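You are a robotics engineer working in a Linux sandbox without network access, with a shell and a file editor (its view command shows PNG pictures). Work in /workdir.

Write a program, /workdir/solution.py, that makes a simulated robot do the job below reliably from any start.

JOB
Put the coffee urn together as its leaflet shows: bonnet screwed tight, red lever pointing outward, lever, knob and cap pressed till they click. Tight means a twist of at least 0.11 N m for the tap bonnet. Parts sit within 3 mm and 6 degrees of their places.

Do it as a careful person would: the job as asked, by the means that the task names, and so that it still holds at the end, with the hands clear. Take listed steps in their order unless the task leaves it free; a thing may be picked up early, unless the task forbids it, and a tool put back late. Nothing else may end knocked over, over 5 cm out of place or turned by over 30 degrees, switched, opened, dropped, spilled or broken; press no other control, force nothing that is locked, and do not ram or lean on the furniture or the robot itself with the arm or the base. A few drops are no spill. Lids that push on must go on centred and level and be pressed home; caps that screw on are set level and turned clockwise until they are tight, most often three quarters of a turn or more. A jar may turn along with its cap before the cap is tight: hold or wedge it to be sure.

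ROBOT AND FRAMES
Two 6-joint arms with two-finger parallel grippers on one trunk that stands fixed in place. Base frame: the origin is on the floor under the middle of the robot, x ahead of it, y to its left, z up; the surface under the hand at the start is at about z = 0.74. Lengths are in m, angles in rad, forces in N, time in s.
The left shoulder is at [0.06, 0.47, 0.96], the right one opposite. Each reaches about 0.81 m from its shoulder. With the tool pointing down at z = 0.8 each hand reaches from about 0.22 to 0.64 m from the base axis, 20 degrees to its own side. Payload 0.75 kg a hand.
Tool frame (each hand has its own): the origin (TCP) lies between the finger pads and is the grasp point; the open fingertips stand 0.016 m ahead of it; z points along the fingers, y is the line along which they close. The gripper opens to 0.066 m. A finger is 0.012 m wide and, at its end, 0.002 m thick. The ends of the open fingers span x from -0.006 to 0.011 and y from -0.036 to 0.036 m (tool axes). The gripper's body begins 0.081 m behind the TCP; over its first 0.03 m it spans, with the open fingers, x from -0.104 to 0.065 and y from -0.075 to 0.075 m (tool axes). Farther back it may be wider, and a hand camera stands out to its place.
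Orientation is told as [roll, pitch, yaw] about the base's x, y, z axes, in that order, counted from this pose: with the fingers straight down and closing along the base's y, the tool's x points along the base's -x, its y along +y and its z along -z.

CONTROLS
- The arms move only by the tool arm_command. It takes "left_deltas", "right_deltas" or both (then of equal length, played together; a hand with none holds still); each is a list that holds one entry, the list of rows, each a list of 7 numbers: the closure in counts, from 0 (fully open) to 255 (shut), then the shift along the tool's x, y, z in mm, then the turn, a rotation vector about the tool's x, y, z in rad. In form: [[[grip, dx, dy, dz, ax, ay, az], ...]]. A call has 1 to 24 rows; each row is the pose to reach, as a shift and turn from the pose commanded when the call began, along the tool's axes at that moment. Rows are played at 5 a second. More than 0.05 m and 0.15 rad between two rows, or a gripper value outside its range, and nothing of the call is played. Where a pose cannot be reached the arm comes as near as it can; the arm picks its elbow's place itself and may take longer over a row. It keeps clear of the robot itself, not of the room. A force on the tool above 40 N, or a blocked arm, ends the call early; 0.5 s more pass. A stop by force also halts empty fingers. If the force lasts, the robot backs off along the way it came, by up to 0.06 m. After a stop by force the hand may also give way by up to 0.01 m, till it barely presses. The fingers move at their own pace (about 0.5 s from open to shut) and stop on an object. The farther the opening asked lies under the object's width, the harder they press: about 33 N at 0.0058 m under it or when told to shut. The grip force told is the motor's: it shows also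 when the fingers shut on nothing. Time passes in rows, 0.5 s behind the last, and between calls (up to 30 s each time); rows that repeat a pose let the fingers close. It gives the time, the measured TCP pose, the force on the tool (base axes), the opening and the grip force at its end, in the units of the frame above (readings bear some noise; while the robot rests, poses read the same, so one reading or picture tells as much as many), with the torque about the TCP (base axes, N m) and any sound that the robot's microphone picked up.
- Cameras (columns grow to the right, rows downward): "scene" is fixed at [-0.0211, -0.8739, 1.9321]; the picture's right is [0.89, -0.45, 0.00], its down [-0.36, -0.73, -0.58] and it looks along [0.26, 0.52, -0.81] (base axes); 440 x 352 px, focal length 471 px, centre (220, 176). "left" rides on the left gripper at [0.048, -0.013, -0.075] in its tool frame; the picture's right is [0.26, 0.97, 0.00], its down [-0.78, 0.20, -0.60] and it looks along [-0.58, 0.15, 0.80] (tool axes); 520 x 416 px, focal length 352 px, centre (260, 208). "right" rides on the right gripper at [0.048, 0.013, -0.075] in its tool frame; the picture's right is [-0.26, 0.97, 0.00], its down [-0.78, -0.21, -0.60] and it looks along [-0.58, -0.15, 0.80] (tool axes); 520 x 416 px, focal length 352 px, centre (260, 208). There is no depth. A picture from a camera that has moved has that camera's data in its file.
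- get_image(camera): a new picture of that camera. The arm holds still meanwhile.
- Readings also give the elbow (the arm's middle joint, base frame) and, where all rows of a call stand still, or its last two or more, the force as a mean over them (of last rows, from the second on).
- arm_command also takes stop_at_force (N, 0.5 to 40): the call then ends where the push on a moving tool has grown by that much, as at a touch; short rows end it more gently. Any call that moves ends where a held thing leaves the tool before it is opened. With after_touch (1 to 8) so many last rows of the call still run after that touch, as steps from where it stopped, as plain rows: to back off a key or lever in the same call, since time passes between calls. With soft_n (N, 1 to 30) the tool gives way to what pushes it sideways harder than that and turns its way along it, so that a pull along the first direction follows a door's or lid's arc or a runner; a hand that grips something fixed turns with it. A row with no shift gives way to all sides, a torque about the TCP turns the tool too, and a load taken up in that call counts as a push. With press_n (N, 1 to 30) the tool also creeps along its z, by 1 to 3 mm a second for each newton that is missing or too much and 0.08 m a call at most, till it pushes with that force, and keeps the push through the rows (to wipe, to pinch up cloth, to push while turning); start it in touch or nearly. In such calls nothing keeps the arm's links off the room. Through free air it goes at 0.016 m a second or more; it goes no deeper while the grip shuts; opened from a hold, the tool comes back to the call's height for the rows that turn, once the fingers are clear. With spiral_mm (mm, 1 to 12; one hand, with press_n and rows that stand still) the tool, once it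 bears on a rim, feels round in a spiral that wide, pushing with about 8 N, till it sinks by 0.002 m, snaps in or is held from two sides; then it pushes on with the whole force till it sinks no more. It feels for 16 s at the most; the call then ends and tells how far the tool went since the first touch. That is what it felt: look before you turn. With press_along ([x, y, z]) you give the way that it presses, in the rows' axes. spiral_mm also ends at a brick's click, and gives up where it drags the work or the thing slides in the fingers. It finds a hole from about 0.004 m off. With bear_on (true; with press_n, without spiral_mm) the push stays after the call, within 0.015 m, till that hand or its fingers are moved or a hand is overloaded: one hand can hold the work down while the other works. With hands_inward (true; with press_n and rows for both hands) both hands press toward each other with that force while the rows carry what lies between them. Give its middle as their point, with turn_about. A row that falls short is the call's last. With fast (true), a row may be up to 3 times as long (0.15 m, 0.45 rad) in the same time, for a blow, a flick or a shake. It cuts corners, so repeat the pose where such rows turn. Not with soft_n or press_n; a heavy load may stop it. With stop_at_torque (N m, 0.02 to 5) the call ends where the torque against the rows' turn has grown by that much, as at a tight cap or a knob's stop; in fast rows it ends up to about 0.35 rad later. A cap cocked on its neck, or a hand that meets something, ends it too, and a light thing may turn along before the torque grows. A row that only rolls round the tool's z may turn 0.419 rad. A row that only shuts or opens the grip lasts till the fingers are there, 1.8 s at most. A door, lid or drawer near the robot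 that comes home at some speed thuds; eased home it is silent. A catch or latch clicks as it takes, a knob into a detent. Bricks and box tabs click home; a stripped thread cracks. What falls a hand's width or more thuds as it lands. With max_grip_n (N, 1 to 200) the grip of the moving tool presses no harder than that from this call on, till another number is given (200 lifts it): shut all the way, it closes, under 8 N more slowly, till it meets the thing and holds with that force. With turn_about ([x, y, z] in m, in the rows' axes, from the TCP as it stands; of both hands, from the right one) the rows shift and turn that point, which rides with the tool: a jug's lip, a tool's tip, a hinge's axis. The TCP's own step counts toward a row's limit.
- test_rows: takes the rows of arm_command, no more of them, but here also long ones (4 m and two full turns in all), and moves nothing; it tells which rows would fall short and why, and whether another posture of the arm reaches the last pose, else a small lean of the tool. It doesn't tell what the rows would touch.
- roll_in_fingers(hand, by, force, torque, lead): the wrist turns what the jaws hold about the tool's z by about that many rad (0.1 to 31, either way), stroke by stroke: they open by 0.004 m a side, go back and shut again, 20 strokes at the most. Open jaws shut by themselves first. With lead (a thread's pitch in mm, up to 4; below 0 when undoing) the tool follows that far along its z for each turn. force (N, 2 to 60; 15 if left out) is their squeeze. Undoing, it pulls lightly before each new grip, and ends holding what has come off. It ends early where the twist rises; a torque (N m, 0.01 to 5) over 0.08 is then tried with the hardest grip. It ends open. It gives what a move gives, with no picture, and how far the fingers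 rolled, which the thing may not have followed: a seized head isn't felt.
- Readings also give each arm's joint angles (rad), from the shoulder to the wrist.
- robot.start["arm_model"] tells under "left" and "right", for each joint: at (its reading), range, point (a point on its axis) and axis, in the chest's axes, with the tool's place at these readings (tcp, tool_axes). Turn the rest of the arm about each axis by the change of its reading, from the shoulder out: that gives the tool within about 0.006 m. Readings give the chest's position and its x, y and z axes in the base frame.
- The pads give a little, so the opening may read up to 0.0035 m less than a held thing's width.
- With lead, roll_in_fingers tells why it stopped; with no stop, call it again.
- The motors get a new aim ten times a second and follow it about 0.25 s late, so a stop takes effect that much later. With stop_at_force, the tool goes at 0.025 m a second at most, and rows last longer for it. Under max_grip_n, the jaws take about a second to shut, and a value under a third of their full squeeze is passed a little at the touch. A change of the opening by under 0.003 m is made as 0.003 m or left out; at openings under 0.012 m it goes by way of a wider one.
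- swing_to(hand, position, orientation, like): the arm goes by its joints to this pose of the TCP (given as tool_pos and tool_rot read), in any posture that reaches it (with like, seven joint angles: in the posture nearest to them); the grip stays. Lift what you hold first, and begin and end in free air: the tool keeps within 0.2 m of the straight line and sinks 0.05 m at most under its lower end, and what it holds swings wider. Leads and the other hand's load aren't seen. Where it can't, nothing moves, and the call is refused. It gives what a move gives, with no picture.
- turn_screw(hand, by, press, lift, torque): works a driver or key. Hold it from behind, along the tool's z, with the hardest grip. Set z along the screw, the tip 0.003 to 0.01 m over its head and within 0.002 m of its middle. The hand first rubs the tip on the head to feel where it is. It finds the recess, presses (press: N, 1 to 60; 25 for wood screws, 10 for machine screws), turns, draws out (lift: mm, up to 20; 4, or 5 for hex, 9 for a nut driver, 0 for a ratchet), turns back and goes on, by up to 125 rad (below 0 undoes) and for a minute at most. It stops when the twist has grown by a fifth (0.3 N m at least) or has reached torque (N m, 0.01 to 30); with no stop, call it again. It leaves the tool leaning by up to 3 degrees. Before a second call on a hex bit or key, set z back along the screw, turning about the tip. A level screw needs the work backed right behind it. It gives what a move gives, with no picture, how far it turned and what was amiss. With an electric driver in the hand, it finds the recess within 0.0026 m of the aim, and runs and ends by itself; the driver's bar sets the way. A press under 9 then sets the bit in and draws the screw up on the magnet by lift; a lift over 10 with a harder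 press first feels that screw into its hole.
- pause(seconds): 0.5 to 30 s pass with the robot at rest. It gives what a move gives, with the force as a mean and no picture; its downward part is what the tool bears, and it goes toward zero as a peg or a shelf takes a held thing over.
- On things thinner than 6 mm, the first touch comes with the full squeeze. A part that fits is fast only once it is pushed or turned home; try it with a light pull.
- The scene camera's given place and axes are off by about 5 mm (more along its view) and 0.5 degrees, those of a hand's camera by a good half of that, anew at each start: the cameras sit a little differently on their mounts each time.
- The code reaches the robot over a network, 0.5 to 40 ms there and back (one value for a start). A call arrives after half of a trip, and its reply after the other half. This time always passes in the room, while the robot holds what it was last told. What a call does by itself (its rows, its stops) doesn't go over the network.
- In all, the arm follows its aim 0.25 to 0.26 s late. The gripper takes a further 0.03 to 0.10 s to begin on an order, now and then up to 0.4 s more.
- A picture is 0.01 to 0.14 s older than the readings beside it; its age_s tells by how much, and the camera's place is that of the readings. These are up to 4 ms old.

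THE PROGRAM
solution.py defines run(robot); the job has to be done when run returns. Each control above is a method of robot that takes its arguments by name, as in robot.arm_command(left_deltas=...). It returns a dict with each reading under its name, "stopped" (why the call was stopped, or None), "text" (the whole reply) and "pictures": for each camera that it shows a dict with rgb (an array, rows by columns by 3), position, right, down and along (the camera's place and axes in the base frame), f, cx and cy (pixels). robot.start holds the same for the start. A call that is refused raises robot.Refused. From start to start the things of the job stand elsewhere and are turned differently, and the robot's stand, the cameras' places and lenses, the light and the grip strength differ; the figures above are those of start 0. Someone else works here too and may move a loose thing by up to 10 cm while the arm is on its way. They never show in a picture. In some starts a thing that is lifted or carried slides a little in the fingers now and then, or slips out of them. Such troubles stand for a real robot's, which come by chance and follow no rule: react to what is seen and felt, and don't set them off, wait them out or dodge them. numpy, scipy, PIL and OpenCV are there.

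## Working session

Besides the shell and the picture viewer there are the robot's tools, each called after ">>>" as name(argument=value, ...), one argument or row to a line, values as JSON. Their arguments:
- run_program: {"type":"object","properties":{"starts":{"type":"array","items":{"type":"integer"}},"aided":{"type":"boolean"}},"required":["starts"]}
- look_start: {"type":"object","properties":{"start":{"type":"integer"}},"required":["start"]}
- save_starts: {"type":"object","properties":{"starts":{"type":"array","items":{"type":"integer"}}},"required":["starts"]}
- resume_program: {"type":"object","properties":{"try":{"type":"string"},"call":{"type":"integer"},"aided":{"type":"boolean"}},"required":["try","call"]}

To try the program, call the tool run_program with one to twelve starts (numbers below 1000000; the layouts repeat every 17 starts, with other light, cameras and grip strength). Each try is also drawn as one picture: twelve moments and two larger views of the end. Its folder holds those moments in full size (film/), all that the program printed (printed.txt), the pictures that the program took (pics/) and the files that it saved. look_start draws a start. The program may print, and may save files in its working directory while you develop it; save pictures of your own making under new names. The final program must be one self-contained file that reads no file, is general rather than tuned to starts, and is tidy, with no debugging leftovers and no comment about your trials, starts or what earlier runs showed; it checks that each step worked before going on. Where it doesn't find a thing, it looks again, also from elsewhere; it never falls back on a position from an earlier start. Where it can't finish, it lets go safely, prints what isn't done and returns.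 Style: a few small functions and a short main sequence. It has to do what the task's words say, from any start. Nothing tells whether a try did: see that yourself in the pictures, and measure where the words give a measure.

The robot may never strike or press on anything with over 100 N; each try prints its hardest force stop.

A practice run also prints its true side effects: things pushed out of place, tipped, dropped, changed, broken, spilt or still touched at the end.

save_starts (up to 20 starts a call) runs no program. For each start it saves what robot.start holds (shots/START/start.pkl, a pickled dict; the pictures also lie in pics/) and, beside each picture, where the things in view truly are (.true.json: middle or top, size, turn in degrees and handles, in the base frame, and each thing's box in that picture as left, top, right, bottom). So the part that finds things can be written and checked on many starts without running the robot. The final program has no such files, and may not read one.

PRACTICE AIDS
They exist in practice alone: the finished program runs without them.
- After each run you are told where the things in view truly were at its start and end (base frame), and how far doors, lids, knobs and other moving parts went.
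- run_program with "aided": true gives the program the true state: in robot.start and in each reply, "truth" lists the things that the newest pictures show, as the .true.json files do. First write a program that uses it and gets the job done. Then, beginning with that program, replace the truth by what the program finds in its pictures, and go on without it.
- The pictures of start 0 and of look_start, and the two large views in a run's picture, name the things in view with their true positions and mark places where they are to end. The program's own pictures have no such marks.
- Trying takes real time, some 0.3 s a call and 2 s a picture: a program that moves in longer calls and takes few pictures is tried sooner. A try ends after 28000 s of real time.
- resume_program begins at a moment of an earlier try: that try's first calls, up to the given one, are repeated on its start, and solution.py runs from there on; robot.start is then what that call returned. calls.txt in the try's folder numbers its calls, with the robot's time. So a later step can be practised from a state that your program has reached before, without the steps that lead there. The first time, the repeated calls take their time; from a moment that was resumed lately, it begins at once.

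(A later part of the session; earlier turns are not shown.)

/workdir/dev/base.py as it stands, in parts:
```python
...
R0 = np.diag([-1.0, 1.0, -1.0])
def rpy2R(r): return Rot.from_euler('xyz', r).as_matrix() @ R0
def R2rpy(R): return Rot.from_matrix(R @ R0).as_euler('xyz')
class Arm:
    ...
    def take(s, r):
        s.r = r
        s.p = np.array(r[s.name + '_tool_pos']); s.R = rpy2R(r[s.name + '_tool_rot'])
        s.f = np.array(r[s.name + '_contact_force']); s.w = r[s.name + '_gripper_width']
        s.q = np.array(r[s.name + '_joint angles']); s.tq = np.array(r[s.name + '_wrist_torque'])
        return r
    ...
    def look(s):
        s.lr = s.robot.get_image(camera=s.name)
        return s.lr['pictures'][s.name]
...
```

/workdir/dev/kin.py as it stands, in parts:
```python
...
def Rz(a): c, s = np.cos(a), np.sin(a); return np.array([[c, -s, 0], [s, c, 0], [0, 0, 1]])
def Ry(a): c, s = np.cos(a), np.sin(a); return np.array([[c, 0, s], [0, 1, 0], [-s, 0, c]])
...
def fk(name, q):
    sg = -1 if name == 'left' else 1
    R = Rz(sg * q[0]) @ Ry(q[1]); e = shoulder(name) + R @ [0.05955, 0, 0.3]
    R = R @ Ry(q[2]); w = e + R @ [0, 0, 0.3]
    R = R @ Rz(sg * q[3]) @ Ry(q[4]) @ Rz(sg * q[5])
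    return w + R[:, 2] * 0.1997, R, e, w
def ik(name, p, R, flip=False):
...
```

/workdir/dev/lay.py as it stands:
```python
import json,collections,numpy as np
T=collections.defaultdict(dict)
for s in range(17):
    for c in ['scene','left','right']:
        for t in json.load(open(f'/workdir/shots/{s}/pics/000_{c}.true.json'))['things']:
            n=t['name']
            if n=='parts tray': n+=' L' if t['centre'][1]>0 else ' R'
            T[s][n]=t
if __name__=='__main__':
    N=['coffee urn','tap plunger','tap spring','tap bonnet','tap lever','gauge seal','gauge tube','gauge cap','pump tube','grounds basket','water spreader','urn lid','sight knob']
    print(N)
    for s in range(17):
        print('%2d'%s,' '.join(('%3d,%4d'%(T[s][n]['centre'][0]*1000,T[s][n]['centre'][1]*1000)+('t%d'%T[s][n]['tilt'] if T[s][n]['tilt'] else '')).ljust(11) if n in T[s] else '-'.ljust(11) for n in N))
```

View /workdir/view/a.png

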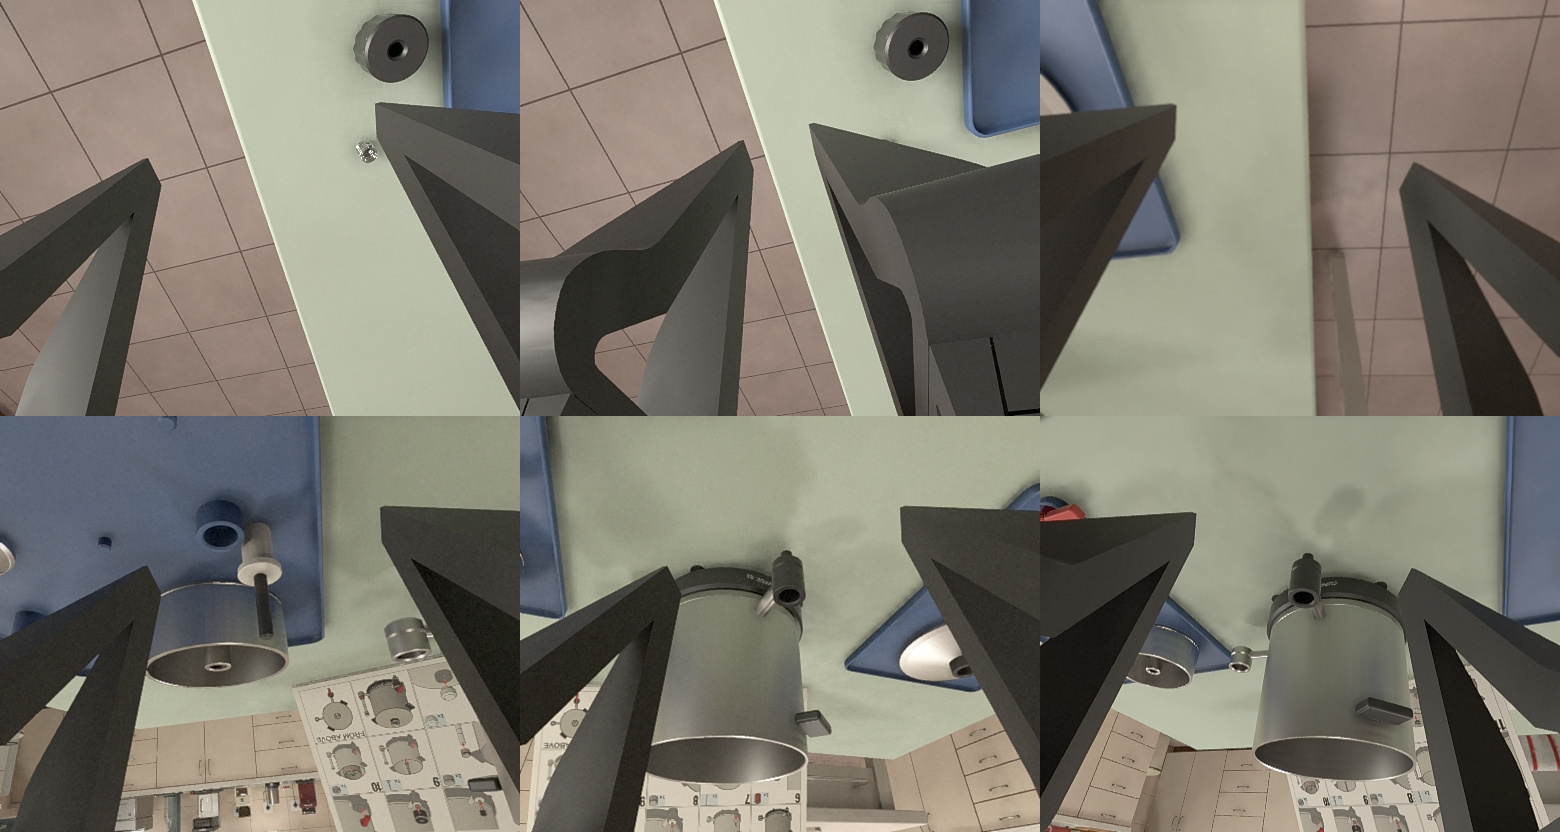

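```bash
cd /workdir; python3 - <<'E'
import sys; sys.path.insert(0,'dev')
from lay import *
for s in range(17):
    print(s,[(n,t['centre'],t['size'],t['yaw']) for n,t in T[s].items() if 'leaf' in n or n not in ['coffee urn','tap plunger','tap spring','tap bonnet','tap lever','gauge seal','gauge tube','gauge cap','pump tube','grounds basket','water spreader','urn lid','sight knob','parts tray R']])
E
python3 - <<'E'
import pickle,numpy as np,sys
sys.path.insert(0,'dev')
from base import rpy2R
np.set_printoptions(precision=4,suppress=True,linewidth=200)
for s in range(0,17,4):
    d=pickle.load(open(f'shots/{s}/start.pkl','rb'))
    for a in('left','right'):
        p=d['pictures'][a];R=rpy2R(d[a+'_tool_rot'])
        print(s,a,R.T@(np.array(p['position'])-d[a+'_tool_pos']),R.T@p['along'],R.T@p['right'],p['f'],p['position'],p['along'],d[a+'_tool_pos'])
print(p.keys())
E
```

```text
0 [('parts tray L', [0.42, 0.265, 0.746], [0.265, 0.325, 0.013], -90.0)]
1 [('parts tray L', [0.43, 0.302, 0.746], [0.265, 0.325, 0.013], -86.0)]
2 [('parts tray L', [0.419, 0.302, 0.746], [0.265, 0.325, 0.013], -85.0)]
3 [('parts tray L', [0.444, 0.24, 0.746], [0.265, 0.325, 0.013], -82.0)]
4 [('parts tray L', [0.443, 0.415, 0.746], [0.265, 0.325, 0.013], -80.0)]
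5 [('parts tray L', [0.453, 0.331, 0.746], [0.265, 0.325, 0.013], -93.0)]
6 [('parts tray L', [0.374, 0.248, 0.746], [0.265, 0.325, 0.013], -93.0)]
7 [('parts tray L', [0.439, 0.286, 0.746], [0.265, 0.325, 0.013], -96.0)]
8 [('parts tray L', [0.461, 0.364, 0.746], [0.265, 0.325, 0.013], -72.0)]
9 [('parts tray L', [0.47, 0.315, 0.746], [0.265, 0.325, 0.013], -90.0)]
10 [('parts tray L', [0.42, 0.32, 0.746], [0.265, 0.325, 0.013], -83.0)]
11 [('parts tray L', [0.504, 0.362, 0.746], [0.265, 0.325, 0.013], -89.0)]
12 [('parts tray L', [0.435, 0.397, 0.746], [0.265, 0.325, 0.013], -80.0)]
13 [('parts tray L', [0.508, 0.381, 0.746], [0.265, 0.325, 0.013], -94.0)]
14 [('parts tray L', [0.42, 0.265, 0.746], [0.265, 0.325, 0.013], -90.0)]
15 [('parts tray L', [0.513, 0.337, 0.746], [0.265, 0.325, 0.013], -93.0)]
16 [('parts tray L', [0.42, 0.265, 0.746], [0.265, 0.325, 0.013], -90.0)]
0 left [ 0.0484 -0.0132 -0.0751] [-0.5765  0.1527  0.8028] [ 0.2546  0.967  -0.001 ] 352.3 [0.2907 0.0848 1.0562] [ 0.5673  0.1606 -0.8078] [0.3382, 0.0988, 0.9807]
0 right [ 0.0473  0.0129 -0.0746] [-0.5748 -0.1526  0.8039] [-0.2563  0.9667  0.0002] 352.3 [ 0.3196 -0.1868  1.1038] [ 0.5675 -0.1578 -0.808 ] [0.3662, -0.2002, 1.0289]
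4 left [ 0.0483 -0.0125 -0.0751] [-0.5771  0.1528  0.8022] [0.2567 0.9664 0.0004] 352.3 [0.3019 0.2153 1.0955] [ 0.5678  0.1589 -0.8077] [0.3493, 0.2284, 1.0199]
4 right [ 0.0491  0.0134 -0.0746] [-0.5764 -0.1528  0.8028] [-0.2558  0.9668  0.0004] 352.3 [ 0.279  -0.1173  1.1333] [ 0.5732 -0.1588 -0.8039] [0.3278, -0.1313, 1.0586]
8 left [ 0.0481 -0.0133 -0.0755] [-0.5757  0.1533  0.8032] [ 0.2554  0.9668 -0.0014] 352.3 [0.2873 0.0964 1.0566] [ 0.5681  0.1612 -0.807 ] [0.3347, 0.1105, 0.9808]
8 right [ 0.0477  0.0135 -0.0746] [-0.576  -0.153   0.8031] [-0.2562  0.9667  0.0003] 352.3 [ 0.2835 -0.1082  1.0865] [ 0.5686 -0.162  -0.8066] [0.3305, -0.1226, 1.0116]
12 left [ 0.0481 -0.0127 -0.0755] [-0.5771  0.1522  0.8025] [0.2563 0.9666 0.001 ] 352.3 [0.2868 0.2381 1.1709] [ 0.5695  0.1577 -0.8068] [0.3342, 0.2513, 1.095]
12 right [ 0.0487  0.0126 -0.0747] [-0.5775 -0.153   0.8021] [-0.2559  0.9667  0.0002] 352.3 [ 0.2237 -0.0815  1.1432] [ 0.5703 -0.1598 -0.8059] [0.2717, -0.0948, 1.0682]
16 left [ 0.0484 -0.0128 -0.0757] [-0.5769  0.1541  0.8021] [ 0.2575  0.9663 -0.0005] 352.3 [0.2746 0.1305 1.1213] [ 0.5705  0.1609 -0.8054] [0.3224, 0.144, 1.0453]
16 right [ 0.0477  0.0116 -0.0747] [-0.578  -0.1508  0.8021] [-0.2546  0.9671 -0.0016] 352.3 [ 0.3045 -0.2129  1.1239] [ 0.5696 -0.1579 -0.8067] [0.3514, -0.2252, 1.0488]
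dict_keys(['position', 'right', 'down', 'along', 'f', 'cx', 'cy', 'age_s', 'rgb'])
```

```bash
cd /workdir; python3 - <<'E'
import pickle,numpy as np,sys
sys.path.insert(0,'dev')
from base import rpy2R
from kin import *
np.set_printoptions(precision=2,suppress=True,linewidth=200)
for a in('left','right'):
  X=[]
  for s in range(17):
    d=pickle.load(open(f'shots/{s}/start.pkl','rb'))
    p=d['pictures'][a];R=rpy2R(d[a+'_tool_rot']);t=np.array(d[a+'_tool_pos']);q=np.delete(d[a+'_joint angles'],2);pf,Rf=fk(a,q)[:2]
    C=np.c_[p['right'],p['down'],p['along']]
    X.append(np.r_[R.T@(p['position']-t),Rf.T@(p['position']-pf),pf-t,Rot.from_matrix(R.T@C).as_rotvec(),Rot.from_matrix(Rf.T@C).as_rotvec(),Rot.from_matrix(Rf.T@R).as_rotvec()]*1e3)
  X=np.array(X);print(X.mean(0));print(X.std(0))
L=pickle.load(open('runs/008_start0/log.pkl','rb'))
print(np.std([l['p']-fk('right',np.delete(l['q'],2))[0] for l in L],0)*1e3)
for l in L[1:19]: print((l['qc']-l['q0'])[0]*1e3,l['q'],(l['p']-fk('right',l['qc'])[0])*1e3,(fk('right',np.delete(l['q'],2))[0]-fk('right',l['qc'])[0])*1e3)
print(np.unique([l['q'][0] for l in L[:120]])*1e3,np.unique([l['q'][1] for l in L[:120]])*1e3)
print(d['arm_model']['right'])
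E
```

```text
[  48.15  -12.8   -75.35   48.07  -12.83  -75.19   -0.13   -0.03    0.12 -543.97 -418.26 1264.88 -544.73 -418.62 1263.56   -0.01   -0.88   -1.17]
[0.22 0.33 0.19 0.2  0.36 0.32 0.15 0.26 0.33 0.87 0.85 1.01 0.86 0.94 1.08 0.89 0.95 0.73]
[  48.06   12.93  -74.59   48.01   12.97  -74.4    -0.09   -0.01    0.17 -447.91 -582.27 1759.73 -448.51 -582.81 1760.47   -0.23   -0.68    0.79]
[0.68 0.7  0.14 0.67 0.67 0.33 0.25 0.3  0.33 1.15 1.02 0.95 1.65 1.06 1.13 0.66 1.1  1.  ]
[0.28 0.27 0.36]
2.0000000000000018 [ 0.99  0.2   0.    2.14 -0.64  0.28  0.85] [ 1.2  -1.94 -2.3 ] [ 0.81 -2.05 -2.17]
4.0000000000000036 [ 0.99  0.2   0.    2.14 -0.64  0.28  0.86] [ 0.6  -1.88 -2.2 ] [ 0.32 -1.53 -2.08]
6.000000000000005 [ 0.99  0.2   0.    2.15 -0.64  0.28  0.86] [ 0.9  -2.21 -2.8 ] [ 0.22 -2.24 -3.56]
8.000000000000007 [ 0.99  0.2   0.    2.15 -0.64  0.28  0.86] [ 1.31 -2.75 -3.  ] [ 0.93 -2.77 -3.56]
12.00000000000001 [ 1.    0.2   0.    2.15 -0.64  0.28  0.86] [ 0.52 -2.31 -3.5 ] [-0.02 -1.98 -3.52]
16.000000000000014 [ 1.    0.2   0.    2.15 -0.64  0.28  0.86] [ 0.93 -2.98 -3.4 ] [ 1.05 -2.78 -3.52]
24.00000000000002 [ 1.    0.2   0.    2.15 -0.64  0.27  0.85] [ 1.18 -3.18 -3.7 ] [ 1.04 -3.53 -4.15]
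22.00000000000002 [ 1.    0.2   0.    2.15 -0.62  0.27  0.84] [-0.14 -2.65 -3.9 ] [-0.25 -2.95 -4.42]
20.000000000000018 [ 1.    0.2   0.    2.15 -0.62  0.27  0.84] [-1.05 -2.23 -4.1 ] [-1.11 -2.41 -4.49]
18.000000000000014 [ 1.    0.2   0.    2.15 -0.62  0.27  0.83] [-1.86 -1.7  -4.2 ] [-1.92 -1.87 -4.53]
16.000000000000014 [ 1.    0.2   0.    2.15 -0.62  0.28  0.84] [-2.07 -1.58 -4.3 ] [-2.5  -1.73 -4.64]
12.00000000000001 [ 1.    0.2   0.    2.15 -0.62  0.28  0.84] [-2.68 -1.61 -4.5 ] [-2.43 -2.09 -4.76]
8.000000000000007 [ 1.    0.2   0.    2.15 -0.61  0.28  0.83] [-3.29 -1.55 -5.1 ] [-3.64 -1.5  -4.99]
4.0000000000000036 [ 0.99  0.2   0.    2.15 -0.61  0.28  0.83] [-2.6  -2.08 -4.6 ] [-2.5  -2.29 -4.94]
0.0 [ 0.98  0.2   0.    2.15 -0.61  0.27  0.82] [-1.4 -2.3 -4.7] [-1.5  -2.57 -4.8 ]
-8.000000000000007 [ 0.98  0.2   0.    2.15 -0.62  0.27  0.84] [-1.89 -1.43 -4.2 ] [-1.99 -1.23 -4.23]
-16.000000000000014 [ 0.97  0.2   0.    2.15 -0.61  0.28  0.83] [-2.77 -1.94 -5.  ] [-2.56 -2.09 -4.95]
0.0 [ 0.98  0.2   0.    2.15 -0.63  0.28  0.86] [-0.4 -2.7 -4.5] [-0.5  -2.92 -4.76]
[ 707.  709.  970.  979.  981.  983.  984.  986.  988.  990.  991.  997.  998. 1000. 1004.] [195. 197. 199. 201. 202. 204. 206. 208. 209. 211. 213. 216. 222. 227. 232. 234. 522.]
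{'at': [0.69883, 0.08063, 0.0, 1.50919, -0.00017, 1.56661, 0.69482], 'range': [[-3.05433, 3.05433], [-1.81514, 1.22173], [0.0, 0.0], [0.03491, 3.10669], [-3.05433, 3.05433], [-1.8326, 2.19911], [-3.05433, 3.05433]], 'point': [[0.06, -0.47, -0.0481], [0.06, -0.47, 0.0], [0.06, -0.47, 0.0], [0.1239, -0.4163, 0.2942], [0.277, -0.2876, 0.2904], [0.3536, -0.2233, 0.2885], [0.3524, -0.2243, 0.1838]], 'axis': [[0.0, 0.0, 1.0], [-0.6434, 0.7656, 0.0], [0.0, 0.0, 0.0], [-0.6434, 0.7656, 0.0], [0.7654, 0.6432, -0.019], [-0.6434, 0.7656, -0.0002], [-0.0113, -0.0097, -0.9999]], 'slides': [False, False, False, False, False, False, False], 'tcp': [0.3514, -0.2252, 0.0888], 'tool_axes': [[-0.9999, -0.0033, 0.0105], [-0.0034, 0.9999, -0.0096], [-0.0105, -0.0097, -0.9999]]}
```

```bash
cd /workdir; cat > dev/sv.py <<'E'
import sys,pickle; sys.path.insert(0,'dev')
from geo import *; from base import *; from sheet import *
def tool(az, tilt, roll=0): return Rz(az) @ Ry(-tilt) @ R0 @ Rz(roll)
m=np.ones((416,520),np.uint8)
cv2.fillPoly(m,[np.array([(147,148),(172,184),(125,416),(0,416),(0,228)]),np.array([(366,92),(366,140),(512,416),(520,416),(520,104)])],0)
al=np.array([-0.5765,-0.1527,0.8028]);ri=np.array([-.256,.9667,0]);Ct=np.c_[ri,np.cross(al,ri),al]
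def see(p,R,P):
    e=p+R@[.048,.013,-.075];Q=(P-e)@(R@Ct);uv=260*np.array([1,.8])+352*Q[:,:2]/Q[:,2:]
    ok=(Q[:,2]>0)&(uv>15).all(1)&(uv<[505,401]).all(1);ok[ok]=m[uv[ok,1].astype(int),uv[ok,0].astype(int)]>0
    D=np.linalg.norm(P-e,axis=1);inc=np.arccos((e[2]-P[:,2])/D)
    return ok*np.clip((0.56-D)/0.2,0,1)*np.clip((1.05-inc)/.3,0,1)
gx,gy=np.meshgrid(np.arange(.19,.68,.02),np.arange(-.61,-.1,.02));P=np.c_[gx.ravel(),gy.ravel(),0*gx.ravel()+.76]
rng=np.random.default_rng(1);C=[];V=[]
while len(C)<6000:
    x=np.r_[rng.uniform(.22,.55),rng.uniform(-.65,-.12),rng.uniform(.98,1.05),rng.uniform(-1.6,1.6),rng.uniform(-.5,.2)].round(2)
    R=tool(x[3],x[4]);q=ik('right',x[:3],R)
    if q is None or not .5<q[4]<2.0 or q[2]<.75 or abs(q[5])>2.2 or abs(q[3])>1.2: continue
    C.append(np.r_[x,q]);V.append(see(x[:3],R,P))
V=np.array(V);C=np.array(C)
f=lambda s:(1-np.exp(-1.3*s)).mean(-1)
for N in(5,6):
  best=(0,)
  for t in range(6):
    ids=list(rng.integers(len(C),size=N))
    for it in range(4*N):
        ids.pop(0);ids.append(int(f(V[ids].sum(0)+V).argmax()))
    best=max(best,(f(V[ids].sum(0)),ids))
  ids=best[1];print(N,best[0]);np.set_printoptions(precision=2,suppress=True,linewidth=200);print(C[ids])
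  for r in (V[ids]>0.2).sum(0).reshape(gx.shape).T[::-2,::-1]: print(''.join(map(str,r)))
E
python3 dev/sv.py
```

```text
5 0.871893943662304
[[ 0.42 -0.52  1.01  1.56 -0.34  0.05  0.03  1.75 -0.34  1.4  -1.45]
 [ 0.53 -0.39  1.03  1.18 -0.42  0.3   0.65  0.76 -0.35  1.99 -0.98]
 [ 0.25 -0.52  1.02  1.58 -0.41  0.16 -0.55  2.27 -0.41  1.49 -1.38]
 [ 0.51 -0.21  1.03 -1.46 -0.41  0.38  0.49  1.03  0.4   1.52  1.84]
 [ 0.28 -0.18  1.04  0.26 -0.39  0.81  0.23  1.38  0.21  1.86  0.58]]
02222111111111111112322221
12221112222322222222222222
33332244444333322222222211
33333444444443333332332111
33333444444433333333322222
22222334444433333332222222
22223334444333433322212222
22223334444344443332212221
22223223333444434443322221
22223333333232223332122211
22222332222222222221222111
11222232222222222212222111
11111222222222222211111111
6 0.911301819731287
[[ 0.53 -0.38  0.99  1.03 -0.44  0.31  0.7   0.8  -0.31  1.96 -0.8 ]
 [ 0.39 -0.13  1.02 -0.32 -0.48  0.64  0.62  0.87  0.41  1.92  1.05]
 [ 0.41 -0.44  1.    0.21 -0.41  0.11  0.26  1.48 -0.04  1.81 -0.1 ]
 [ 0.44 -0.44  1.02 -0.42 -0.42 -0.01  0.34  1.31  0.17  1.88  0.43]
 [ 0.25 -0.52  1.02  1.58 -0.41  0.16 -0.55  2.27 -0.41  1.49 -1.38]
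 [ 0.28 -0.26  1.    0.27 -0.37  0.67  0.06  1.74  0.14  1.68  0.39]]
11111122222222222223333332
12222222222222233223333332
22222222334333343333333331
33333333334444543333443211
22222333433444543333333222
22222224444344433332233222
22222223344445433222223222
12222223323444433332223222
11222222333432333334443332
11112232222223234444433333
11112233333333332223322222
11222233333333222222222222
11111333333322222222111211
```

```bash
cd /workdir
cat > dev/e5.py <<'E'
LOG = []
def tool(az, tilt, roll=0): return Rz(az) @ Ry(-tilt) @ R0 @ Rz(roll)
def swing(arm, p, R):
    q = ik(arm.name, np.array(p), R)
    if q is None: print('no ik', p); return None
    try: arm.take(arm.robot.swing_to(hand=arm.name, position=list(p), orientation=list(R2rpy(R)), like=list(np.insert(q, 2, 0))))
    except arm.robot.Refused as e: print(e, p); return None
    return q
def snap(arm, tag, qc):
    pic = arm.look()
    LOG.append(dict(tag=tag, arm=arm.name, pic=pic, qc=qc, r={k: v for k, v in arm.r.items() if k not in ('pictures', 'truth')}, truth=arm.lr.get('truth')))
SURVEY = [(0.28, 0.20, 1.03, -0.3, -0.4), (0.50, 0.22, 1.03, 1.4, -0.4), (0.36, 0.25, 1.02, 0.9, 0.2), (0.43, 0.46, 1.01, 0.3, -0.4), (0.52, 0.39, 1.02, -1.1, -0.4), (0.25, 0.52, 1.02, -1.5, -0.4), (0.33, 0.28, 1.02, -0.9, 0.15)]
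def run(robot):
    A = Arm(robot, 'right'); L = Arm(robot, 'left'); lag = []; t0 = time.time()
    swing(L, [0.25, 0.45, 1.08], R0)
    for arm, s in ((A, -1), (L, 1)):
        for x, y, z, h, t in SURVEY:
            q = swing(arm, [x, s * y, z], tool(s * h, t))
            if q is not None: snap(arm, 'survey', q)
        for pos, h, t in (([0.4, s * 0.08, 1.03], -s * 0.85, 0.5), ([0.25, s * 0.45, 1.05], 0, 0)):
            q0 = swing(arm, pos, tool(h, t)); C = list(fk(arm.name, q0)[:2])
            for d in (1, -1):
                rows = []
                for q in (q0 + d * 0.04, q0 + d * 0.04, q0 + d * 0.02, q0, q0):
                    p1, R1 = fk(arm.name, q)[:2]
                    rows.append([0, *(C[1].T @ (p1 - C[0]) * 1000), *Rot.from_matrix(C[1].T @ R1).as_rotvec()])
                try: arm.rows(rows, fast=True)
                except robot.Refused as e: print(e); continue
                lag.append((arm.name, d, q0, np.delete(arm.q, 2) - q0, arm.f))
    pickle.dump((LOG, lag), open('log.pkl', 'wb')); print(time.time() - t0, L.r['t'], time.strftime('%X'))
E
cat dev/kin.py dev/base.py dev/e5.py > solution.py
```

```text
(no output)
```

>>> run_program(
  starts=[17,18,19,20,21,22],
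  aided=true,
)

```text
start 17: the program ran to its end; ended at 43 s after 41 calls; force stops 0; side effects: none; picture: runs/010_start17/film.png
truly, at the start (base frame, m): coffee urn middle [0.494, -0.076, 0.827], turned -97.0 degrees; pump tube middle [0.371, -0.421, 0.817], turned 15.0 degrees; grounds basket middle [0.5, -0.32, 0.768], turned -90.0 degrees; water spreader middle [0.286, 0.265, 0.762], turned 107.0 degrees; urn lid middle [0.483, 0.267, 0.763], turned -113.0 degrees; tap plunger middle [0.406, -0.269, 0.777], turned -123.0 degrees; tap spring middle [0.521, -0.402, 0.752], turned -83.0 degrees; gauge seal middle [0.27, -0.444, 0.757], turned 33.0 degrees; gauge tube middle [0.455, -0.45, 0.805], turned -90.0 degrees; tap bonnet middle [0.301, -0.55, 0.757], turned -53.0 degrees; tap lever middle [0.274, -0.238, 0.754], turned 176.0 degrees; gauge cap middle [0.286, -0.401, 0.752], turned 6.0 degrees; parts tray middle [0.42, -0.365, 0.755], turned -90.0 degrees; parts tray middle [0.42, 0.265, 0.746], turned -90.0 degrees
truly, at the end (base frame, m): coffee urn middle [0.494, -0.076, 0.827], turned -97.0 degrees; pump tube middle [0.371, -0.421, 0.817], turned 15.0 degrees; grounds basket middle [0.5, -0.32, 0.768], turned -90.0 degrees; water spreader middle [0.286, 0.265, 0.762], turned 107.0 degrees; urn lid middle [0.483, 0.267, 0.763], turned -113.0 degrees; tap spring middle [0.521, -0.402, 0.752], turned -83.0 degrees; gauge seal middle [0.27, -0.444, 0.757], turned 33.0 degrees; gauge tube middle [0.455, -0.45, 0.805], turned -90.0 degrees; sight knob middle [0.336, 0.423, 0.754], turned -78.0 degrees; tap bonnet middle [0.301, -0.55, 0.757], turned -53.0 degrees; gauge cap middle [0.286, -0.401, 0.752], turned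 6.0 degrees; parts tray middle [0.42, -0.365, 0.755], turned -90.0 degrees; parts tray middle [0.42, 0.265, 0.746], turned -90.0 degrees
45.67066407203674 43.4 20:20:34

start 18: the program ran to its end; ended at 44 s after 41 calls; force stops 0; side effects: none; picture: runs/010_start18/film.png
truly, at the start (base frame, m): coffee urn middle [0.543, -0.079, 0.827], turned -94.0 degrees; pump tube middle [0.47, -0.542, 0.813], turned 136.0 degrees; grounds basket middle [0.515, -0.353, 0.768], turned 70.0 degrees; water spreader middle [0.342, 0.244, 0.761], turned -86.0 degrees; urn lid middle [0.491, 0.321, 0.763], turned -86.0 degrees; tap plunger middle [0.248, -0.323, 0.773], turned -163.0 degrees; tap spring middle [0.323, -0.48, 0.752], turned 121.0 degrees; gauge seal middle [0.292, -0.335, 0.757], turned 41.0 degrees; gauge tube middle [0.455, -0.45, 0.805], turned -90.0 degrees; sight knob middle [0.331, 0.404, 0.758], turned -12.0 degrees; tap bonnet middle [0.35, -0.403, 0.761], turned -54.0 degrees; tap lever middle [0.284, -0.243, 0.754], turned -157.0 degrees; gauge cap middle [0.349, -0.314, 0.752], turned -73.0 degrees; parts tray middle [0.43, 0.302, 0.746], turned -86.0 degrees; parts tray middle [0.42, -0.365, 0.755], turned -90.0 degrees
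truly, at the end (base frame, m): coffee urn middle [0.543, -0.079, 0.827], turned -94.0 degrees; pump tube middle [0.47, -0.542, 0.813], turned 136.0 degrees; grounds basket middle [0.515, -0.353, 0.768], turned 70.0 degrees; water spreader middle [0.342, 0.244, 0.761], turned -86.0 degrees; urn lid middle [0.491, 0.321, 0.763], turned -86.0 degrees; tap plunger middle [0.248, -0.323, 0.773], turned -163.0 degrees; tap spring middle [0.323, -0.48, 0.752], turned 121.0 degrees; gauge seal middle [0.292, -0.335, 0.757], turned 41.0 degrees; gauge tube middle [0.455, -0.45, 0.805], turned -90.0 degrees; tap bonnet middle [0.35, -0.403, 0.761], turned -54.0 degrees; tap lever middle [0.284, -0.243, 0.754], turned -157.0 degrees; gauge cap middle [0.349, -0.314, 0.752], turned -73.0 degrees; parts tray middle [0.42, -0.365, 0.755], turned -90.0 degrees; parts tray middle [0.43, 0.302, 0.746], turned -86.0 degrees
48.40442943572998 43.9 20:20:10

start 19: the program ran to its end; ended at 44 s after 41 calls; force stops 0; side effects: none; picture: runs/010_start19/film.png
truly, at the start (base frame, m): coffee urn middle [0.417, -0.031, 0.827], turned -98.0 degrees; pump tube middle [0.266, -0.442, 0.817], turned 39.0 degrees; grounds basket middle [0.45, -0.32, 0.768], turned -90.0 degrees; water spreader middle [0.333, 0.241, 0.761], turned -85.0 degrees; urn lid middle [0.48, 0.323, 0.763], turned -85.0 degrees; gauge seal middle [0.303, -0.324, 0.757], turned 87.0 degrees; gauge tube middle [0.405, -0.45, 0.805], turned -90.0 degrees; sight knob middle [0.343, 0.4, 0.758], turned -13.0 degrees; tap bonnet middle [0.452, -0.536, 0.757], turned -164.0 degrees; tap lever middle [0.261, -0.287, 0.754], turned -90.0 degrees; gauge cap middle [0.367, -0.306, 0.752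], turned -51.0 degrees; parts tray middle [0.419, 0.302, 0.746], turned -85.0 degrees; parts tray middle [0.37, -0.365, 0.755], turned -90.0 degrees
truly, at the end (base frame, m): coffee urn middle [0.417, -0.031, 0.827], turned -98.0 degrees; pump tube middle [0.266, -0.442, 0.817], turned 39.0 degrees; grounds basket middle [0.45, -0.32, 0.768], turned -90.0 degrees; water spreader middle [0.333, 0.241, 0.761], turned -85.0 degrees; urn lid middle [0.48, 0.323, 0.763], turned -85.0 degrees; tap spring middle [0.523, -0.557, 0.748], turned 158.0 degrees; gauge seal middle [0.303, -0.324, 0.757], turned 87.0 degrees; gauge tube middle [0.405, -0.45, 0.805], turned -90.0 degrees; sight knob middle [0.343, 0.4, 0.758], turned -13.0 degrees; tap bonnet middle [0.452, -0.536, 0.757], turned -164.0 degrees; tap lever middle [0.261, -0.287, 0.754], turned -90.0 degrees; gauge cap middle [0.367, -0.306, 0.752], turned -51.0 degrees; parts tray middle [0.37, -0.365, 0.755], turned -90.0 degrees; parts tray middle [0.419, 0.302, 0.746], turned -85.0 degrees
48.479334592819214 43.5 20:20:10

start 20: the program ran to its end; ended at 44 s after 41 calls; force stops 0; side effects: none; picture: runs/010_start20/film.png
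truly, at the start (base frame, m): coffee urn middle [0.518, -0.118, 0.827], turned -72.0 degrees; pump tube middle [0.551, -0.486, 0.817], turned 40.0 degrees; grounds basket middle [0.5, -0.37, 0.768], turned -90.0 degrees; water spreader middle [0.36, 0.175, 0.761], turned -82.0 degrees; urn lid middle [0.503, 0.263, 0.763], turned -82.0 degrees; tap plunger middle [0.39, -0.335, 0.777], turned -90.0 degrees; gauge seal middle [0.367, -0.392, 0.757], turned 71.0 degrees; gauge tube middle [0.455, -0.5, 0.805], turned -90.0 degrees; sight knob middle [0.345, 0.28, 0.758], turned -87.0 degrees; tap bonnet middle [0.308, -0.587, 0.757], turned 134.0 degrees; tap lever middle [0.254, -0.32, 0.753], turned -80.0 degrees; gauge cap middle [0.389, -0.521, 0.752], turned 160.0 degrees; parts tray middle [0.42, -0.415, 0.755], turned -90.0 degrees; parts tray middle [0.444, 0.24, 0.746], turned -82.0 degrees
truly, at the end (base frame, m): coffee urn middle [0.518, -0.118, 0.827], turned -72.0 degrees; pump tube middle [0.551, -0.486, 0.817], turned 40.0 degrees; grounds basket middle [0.5, -0.37, 0.768], turned -90.0 degrees; water spreader middle [0.36, 0.175, 0.761], turned -82.0 degrees; urn lid middle [0.503, 0.263, 0.763], turned -82.0 degrees; tap plunger middle [0.39, -0.335, 0.777], turned -90.0 degrees; tap spring middle [0.29, -0.446, 0.752], turned -101.0 degrees; gauge seal middle [0.367, -0.392, 0.757], turned 71.0 degrees; gauge tube middle [0.455, -0.5, 0.805], turned -90.0 degrees; sight knob middle [0.345, 0.28, 0.758], turned -87.0 degrees; tap bonnet middle [0.308, -0.587, 0.757], turned 134.0 degrees; tap lever middle [0.254, -0.32, 0.753], turned -80.0 degrees; gauge cap middle [0.389, -0.521, 0.752], turned 160.0 degrees; parts tray middle [0.42, -0.415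, 0.755], turned -90.0 degrees; parts tray middle [0.444, 0.24, 0.746], turned -82.0 degrees
48.04986381530762 43.6 20:20:10

start 21: the program ran to its end; ended at 42 s after 41 calls; force stops 0; side effects: none; picture: runs/010_start21/film.png
truly, at the start (base frame, m): coffee urn middle [0.509, 0.016, 0.827], turned -93.0 degrees; pump tube middle [0.39, -0.432, 0.813], turned -167.0 degrees; grounds basket middle [0.5, -0.22, 0.768], turned -90.0 degrees; water spreader middle [0.343, 0.399, 0.759], turned -162.0 degrees; urn lid middle [0.501, 0.441, 0.763], turned -80.0 degrees; tap plunger middle [0.368, -0.176, 0.777], turned -24.0 degrees; tap spring middle [0.319, -0.286, 0.752], turned 114.0 degrees; gauge seal middle [0.288, -0.345, 0.757], turned -71.0 degrees; gauge tube middle [0.455, -0.35, 0.805], turned -90.0 degrees; sight knob middle [0.294, 0.507, 0.758], turned -99.0 degrees; tap bonnet middle [0.295, -0.434, 0.757], turned 95.0 degrees; tap lever middle [0.263, -0.156, 0.754], turned -113.0 degrees; gauge cap middle [0.451, -0.459, 0.748], turned 180.0 degrees; parts tray middle [0.42, -0.265, 0.755], turned -90.0 degrees
truly, at the end (base frame, m): coffee urn middle [0.509, 0.016, 0.827], turned -93.0 degrees; pump tube middle [0.39, -0.432, 0.813], turned -167.0 degrees; grounds basket middle [0.5, -0.22, 0.768], turned -90.0 degrees; water spreader middle [0.343, 0.399, 0.759], turned -162.0 degrees; urn lid middle [0.501, 0.441, 0.763], turned -80.0 degrees; tap plunger middle [0.368, -0.176, 0.777], turned -24.0 degrees; tap spring middle [0.319, -0.286, 0.752], turned 114.0 degrees; gauge seal middle [0.288, -0.345, 0.757], turned -71.0 degrees; gauge tube middle [0.455, -0.35, 0.805], turned -90.0 degrees;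 sight knob middle [0.294, 0.507, 0.758], turned -99.0 degrees; tap bonnet middle [0.295, -0.434, 0.757], turned 95.0 degrees; gauge cap middle [0.451, -0.459, 0.748], turned 180.0 degrees; parts tray middle [0.443, 0.415, 0.746], turned -80.0 degrees; parts tray middle [0.42, -0.265, 0.755], turned -90.0 degrees
45.21358323097229 42.5 20:20:06

start 22: the program ran to its end; ended at 43 s after 41 calls; force stops 0; side effects: none; picture: runs/010_start22/film.png
truly, at the start (base frame, m): coffee urn middle [0.536, -0.001, 0.827], turned -94.0 degrees; pump tube middle [0.323, -0.41, 0.817], turned 133.0 degrees; grounds basket middle [0.5, -0.27, 0.768], turned -90.0 degrees; water spreader middle [0.317, 0.294, 0.762], turned -91.0 degrees; urn lid middle [0.515, 0.353, 0.763], turned 55.0 degrees; tap plunger middle [0.408, -0.209, 0.777], turned 90.0 degrees; tap spring middle [0.371, -0.471, 0.748], turned 0.0 degrees; gauge seal middle [0.46, -0.51, 0.753], turned -84.0 degrees; gauge tube middle [0.455, -0.4, 0.805], turned -90.0 degrees; sight knob middle [0.27, 0.461, 0.754], turned 109.0 degrees; tap bonnet middle [0.403, -0.355, 0.761], turned 77.0 degrees; tap lever middle [0.311, -0.237, 0.754], turned -90.0 degrees; gauge cap middle [0.402, -0.256, 0.752], turned 47.0 degrees; parts tray middle [0.42, -0.315, 0.755], turned -90.0 degrees
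truly, at the end (base frame, m): coffee urn middle [0.536, -0.001, 0.827], turned -94.0 degrees; pump tube middle [0.323, -0.41, 0.817], turned 133.0 degrees; grounds basket middle [0.5, -0.27, 0.768], turned -90.0 degrees; water spreader middle [0.317, 0.294, 0.762], turned -91.0 degrees; urn lid middle [0.515, 0.353, 0.763], turned 55.0 degrees; tap spring middle [0.371, -0.471, 0.748], turned 0.0 degrees; gauge seal middle [0.46, -0.51, 0.753], turned -84.0 degrees; gauge tube middle [0.455, -0.4, 0.805], turned -90.0 degrees; sight knob middle [0.27, 0.461, 0.754], turned 109.0 degrees; tap bonnet middle [0.403, -0.355, 0.761], turned 77.0 degrees; tap lever middle [0.311, -0.237, 0.754], turned -90.0 degrees; gauge cap middle [0.402, -0.256, 0.752], turned 47.0 degrees; parts tray middle [0.42, -0.315, 0.755], turned -90.0 degrees; parts tray middle [0.453, 0.331, 0.746], turned -93.0 degrees
45.99935293197632 43.3 20:20:33
```

```bash
cd /workdir; tail -n 3 runs/*/printed.txt | tail -n 30
```

```text
==> runs/007_start0/printed.txt <==
Refused: row 2 steps farther than a row can; nothing moved

==> runs/008_start0/printed.txt <==

==> runs/009_start2/printed.txt <==
9 [0.3154 0.0153 0.8238] [-11.2 -16.9  28.2] None [([0.415, -0.03, 0.828], 1)]
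10 [0.311  0.0175 0.8199] [-11.6 -15.7  27.1] None None
11 [0.3096 0.0193 0.8178] [-11.8 -15.1  29.2] None [([0.406, -0.028, 0.831], 6)]

==> runs/010_start17/printed.txt <==
45.67066407203674 43.4 20:20:34

==> runs/010_start18/printed.txt <==
48.40442943572998 43.9 20:20:10

==> runs/010_start19/printed.txt <==
48.479334592819214 43.5 20:20:10

==> runs/010_start20/printed.txt <==
48.04986381530762 43.6 20:20:10

==> runs/010_start21/printed.txt <==
45.21358323097229 42.5 20:20:06

==> runs/010_start22/printed.txt <==
45.99935293197632 43.3 20:20:33
```

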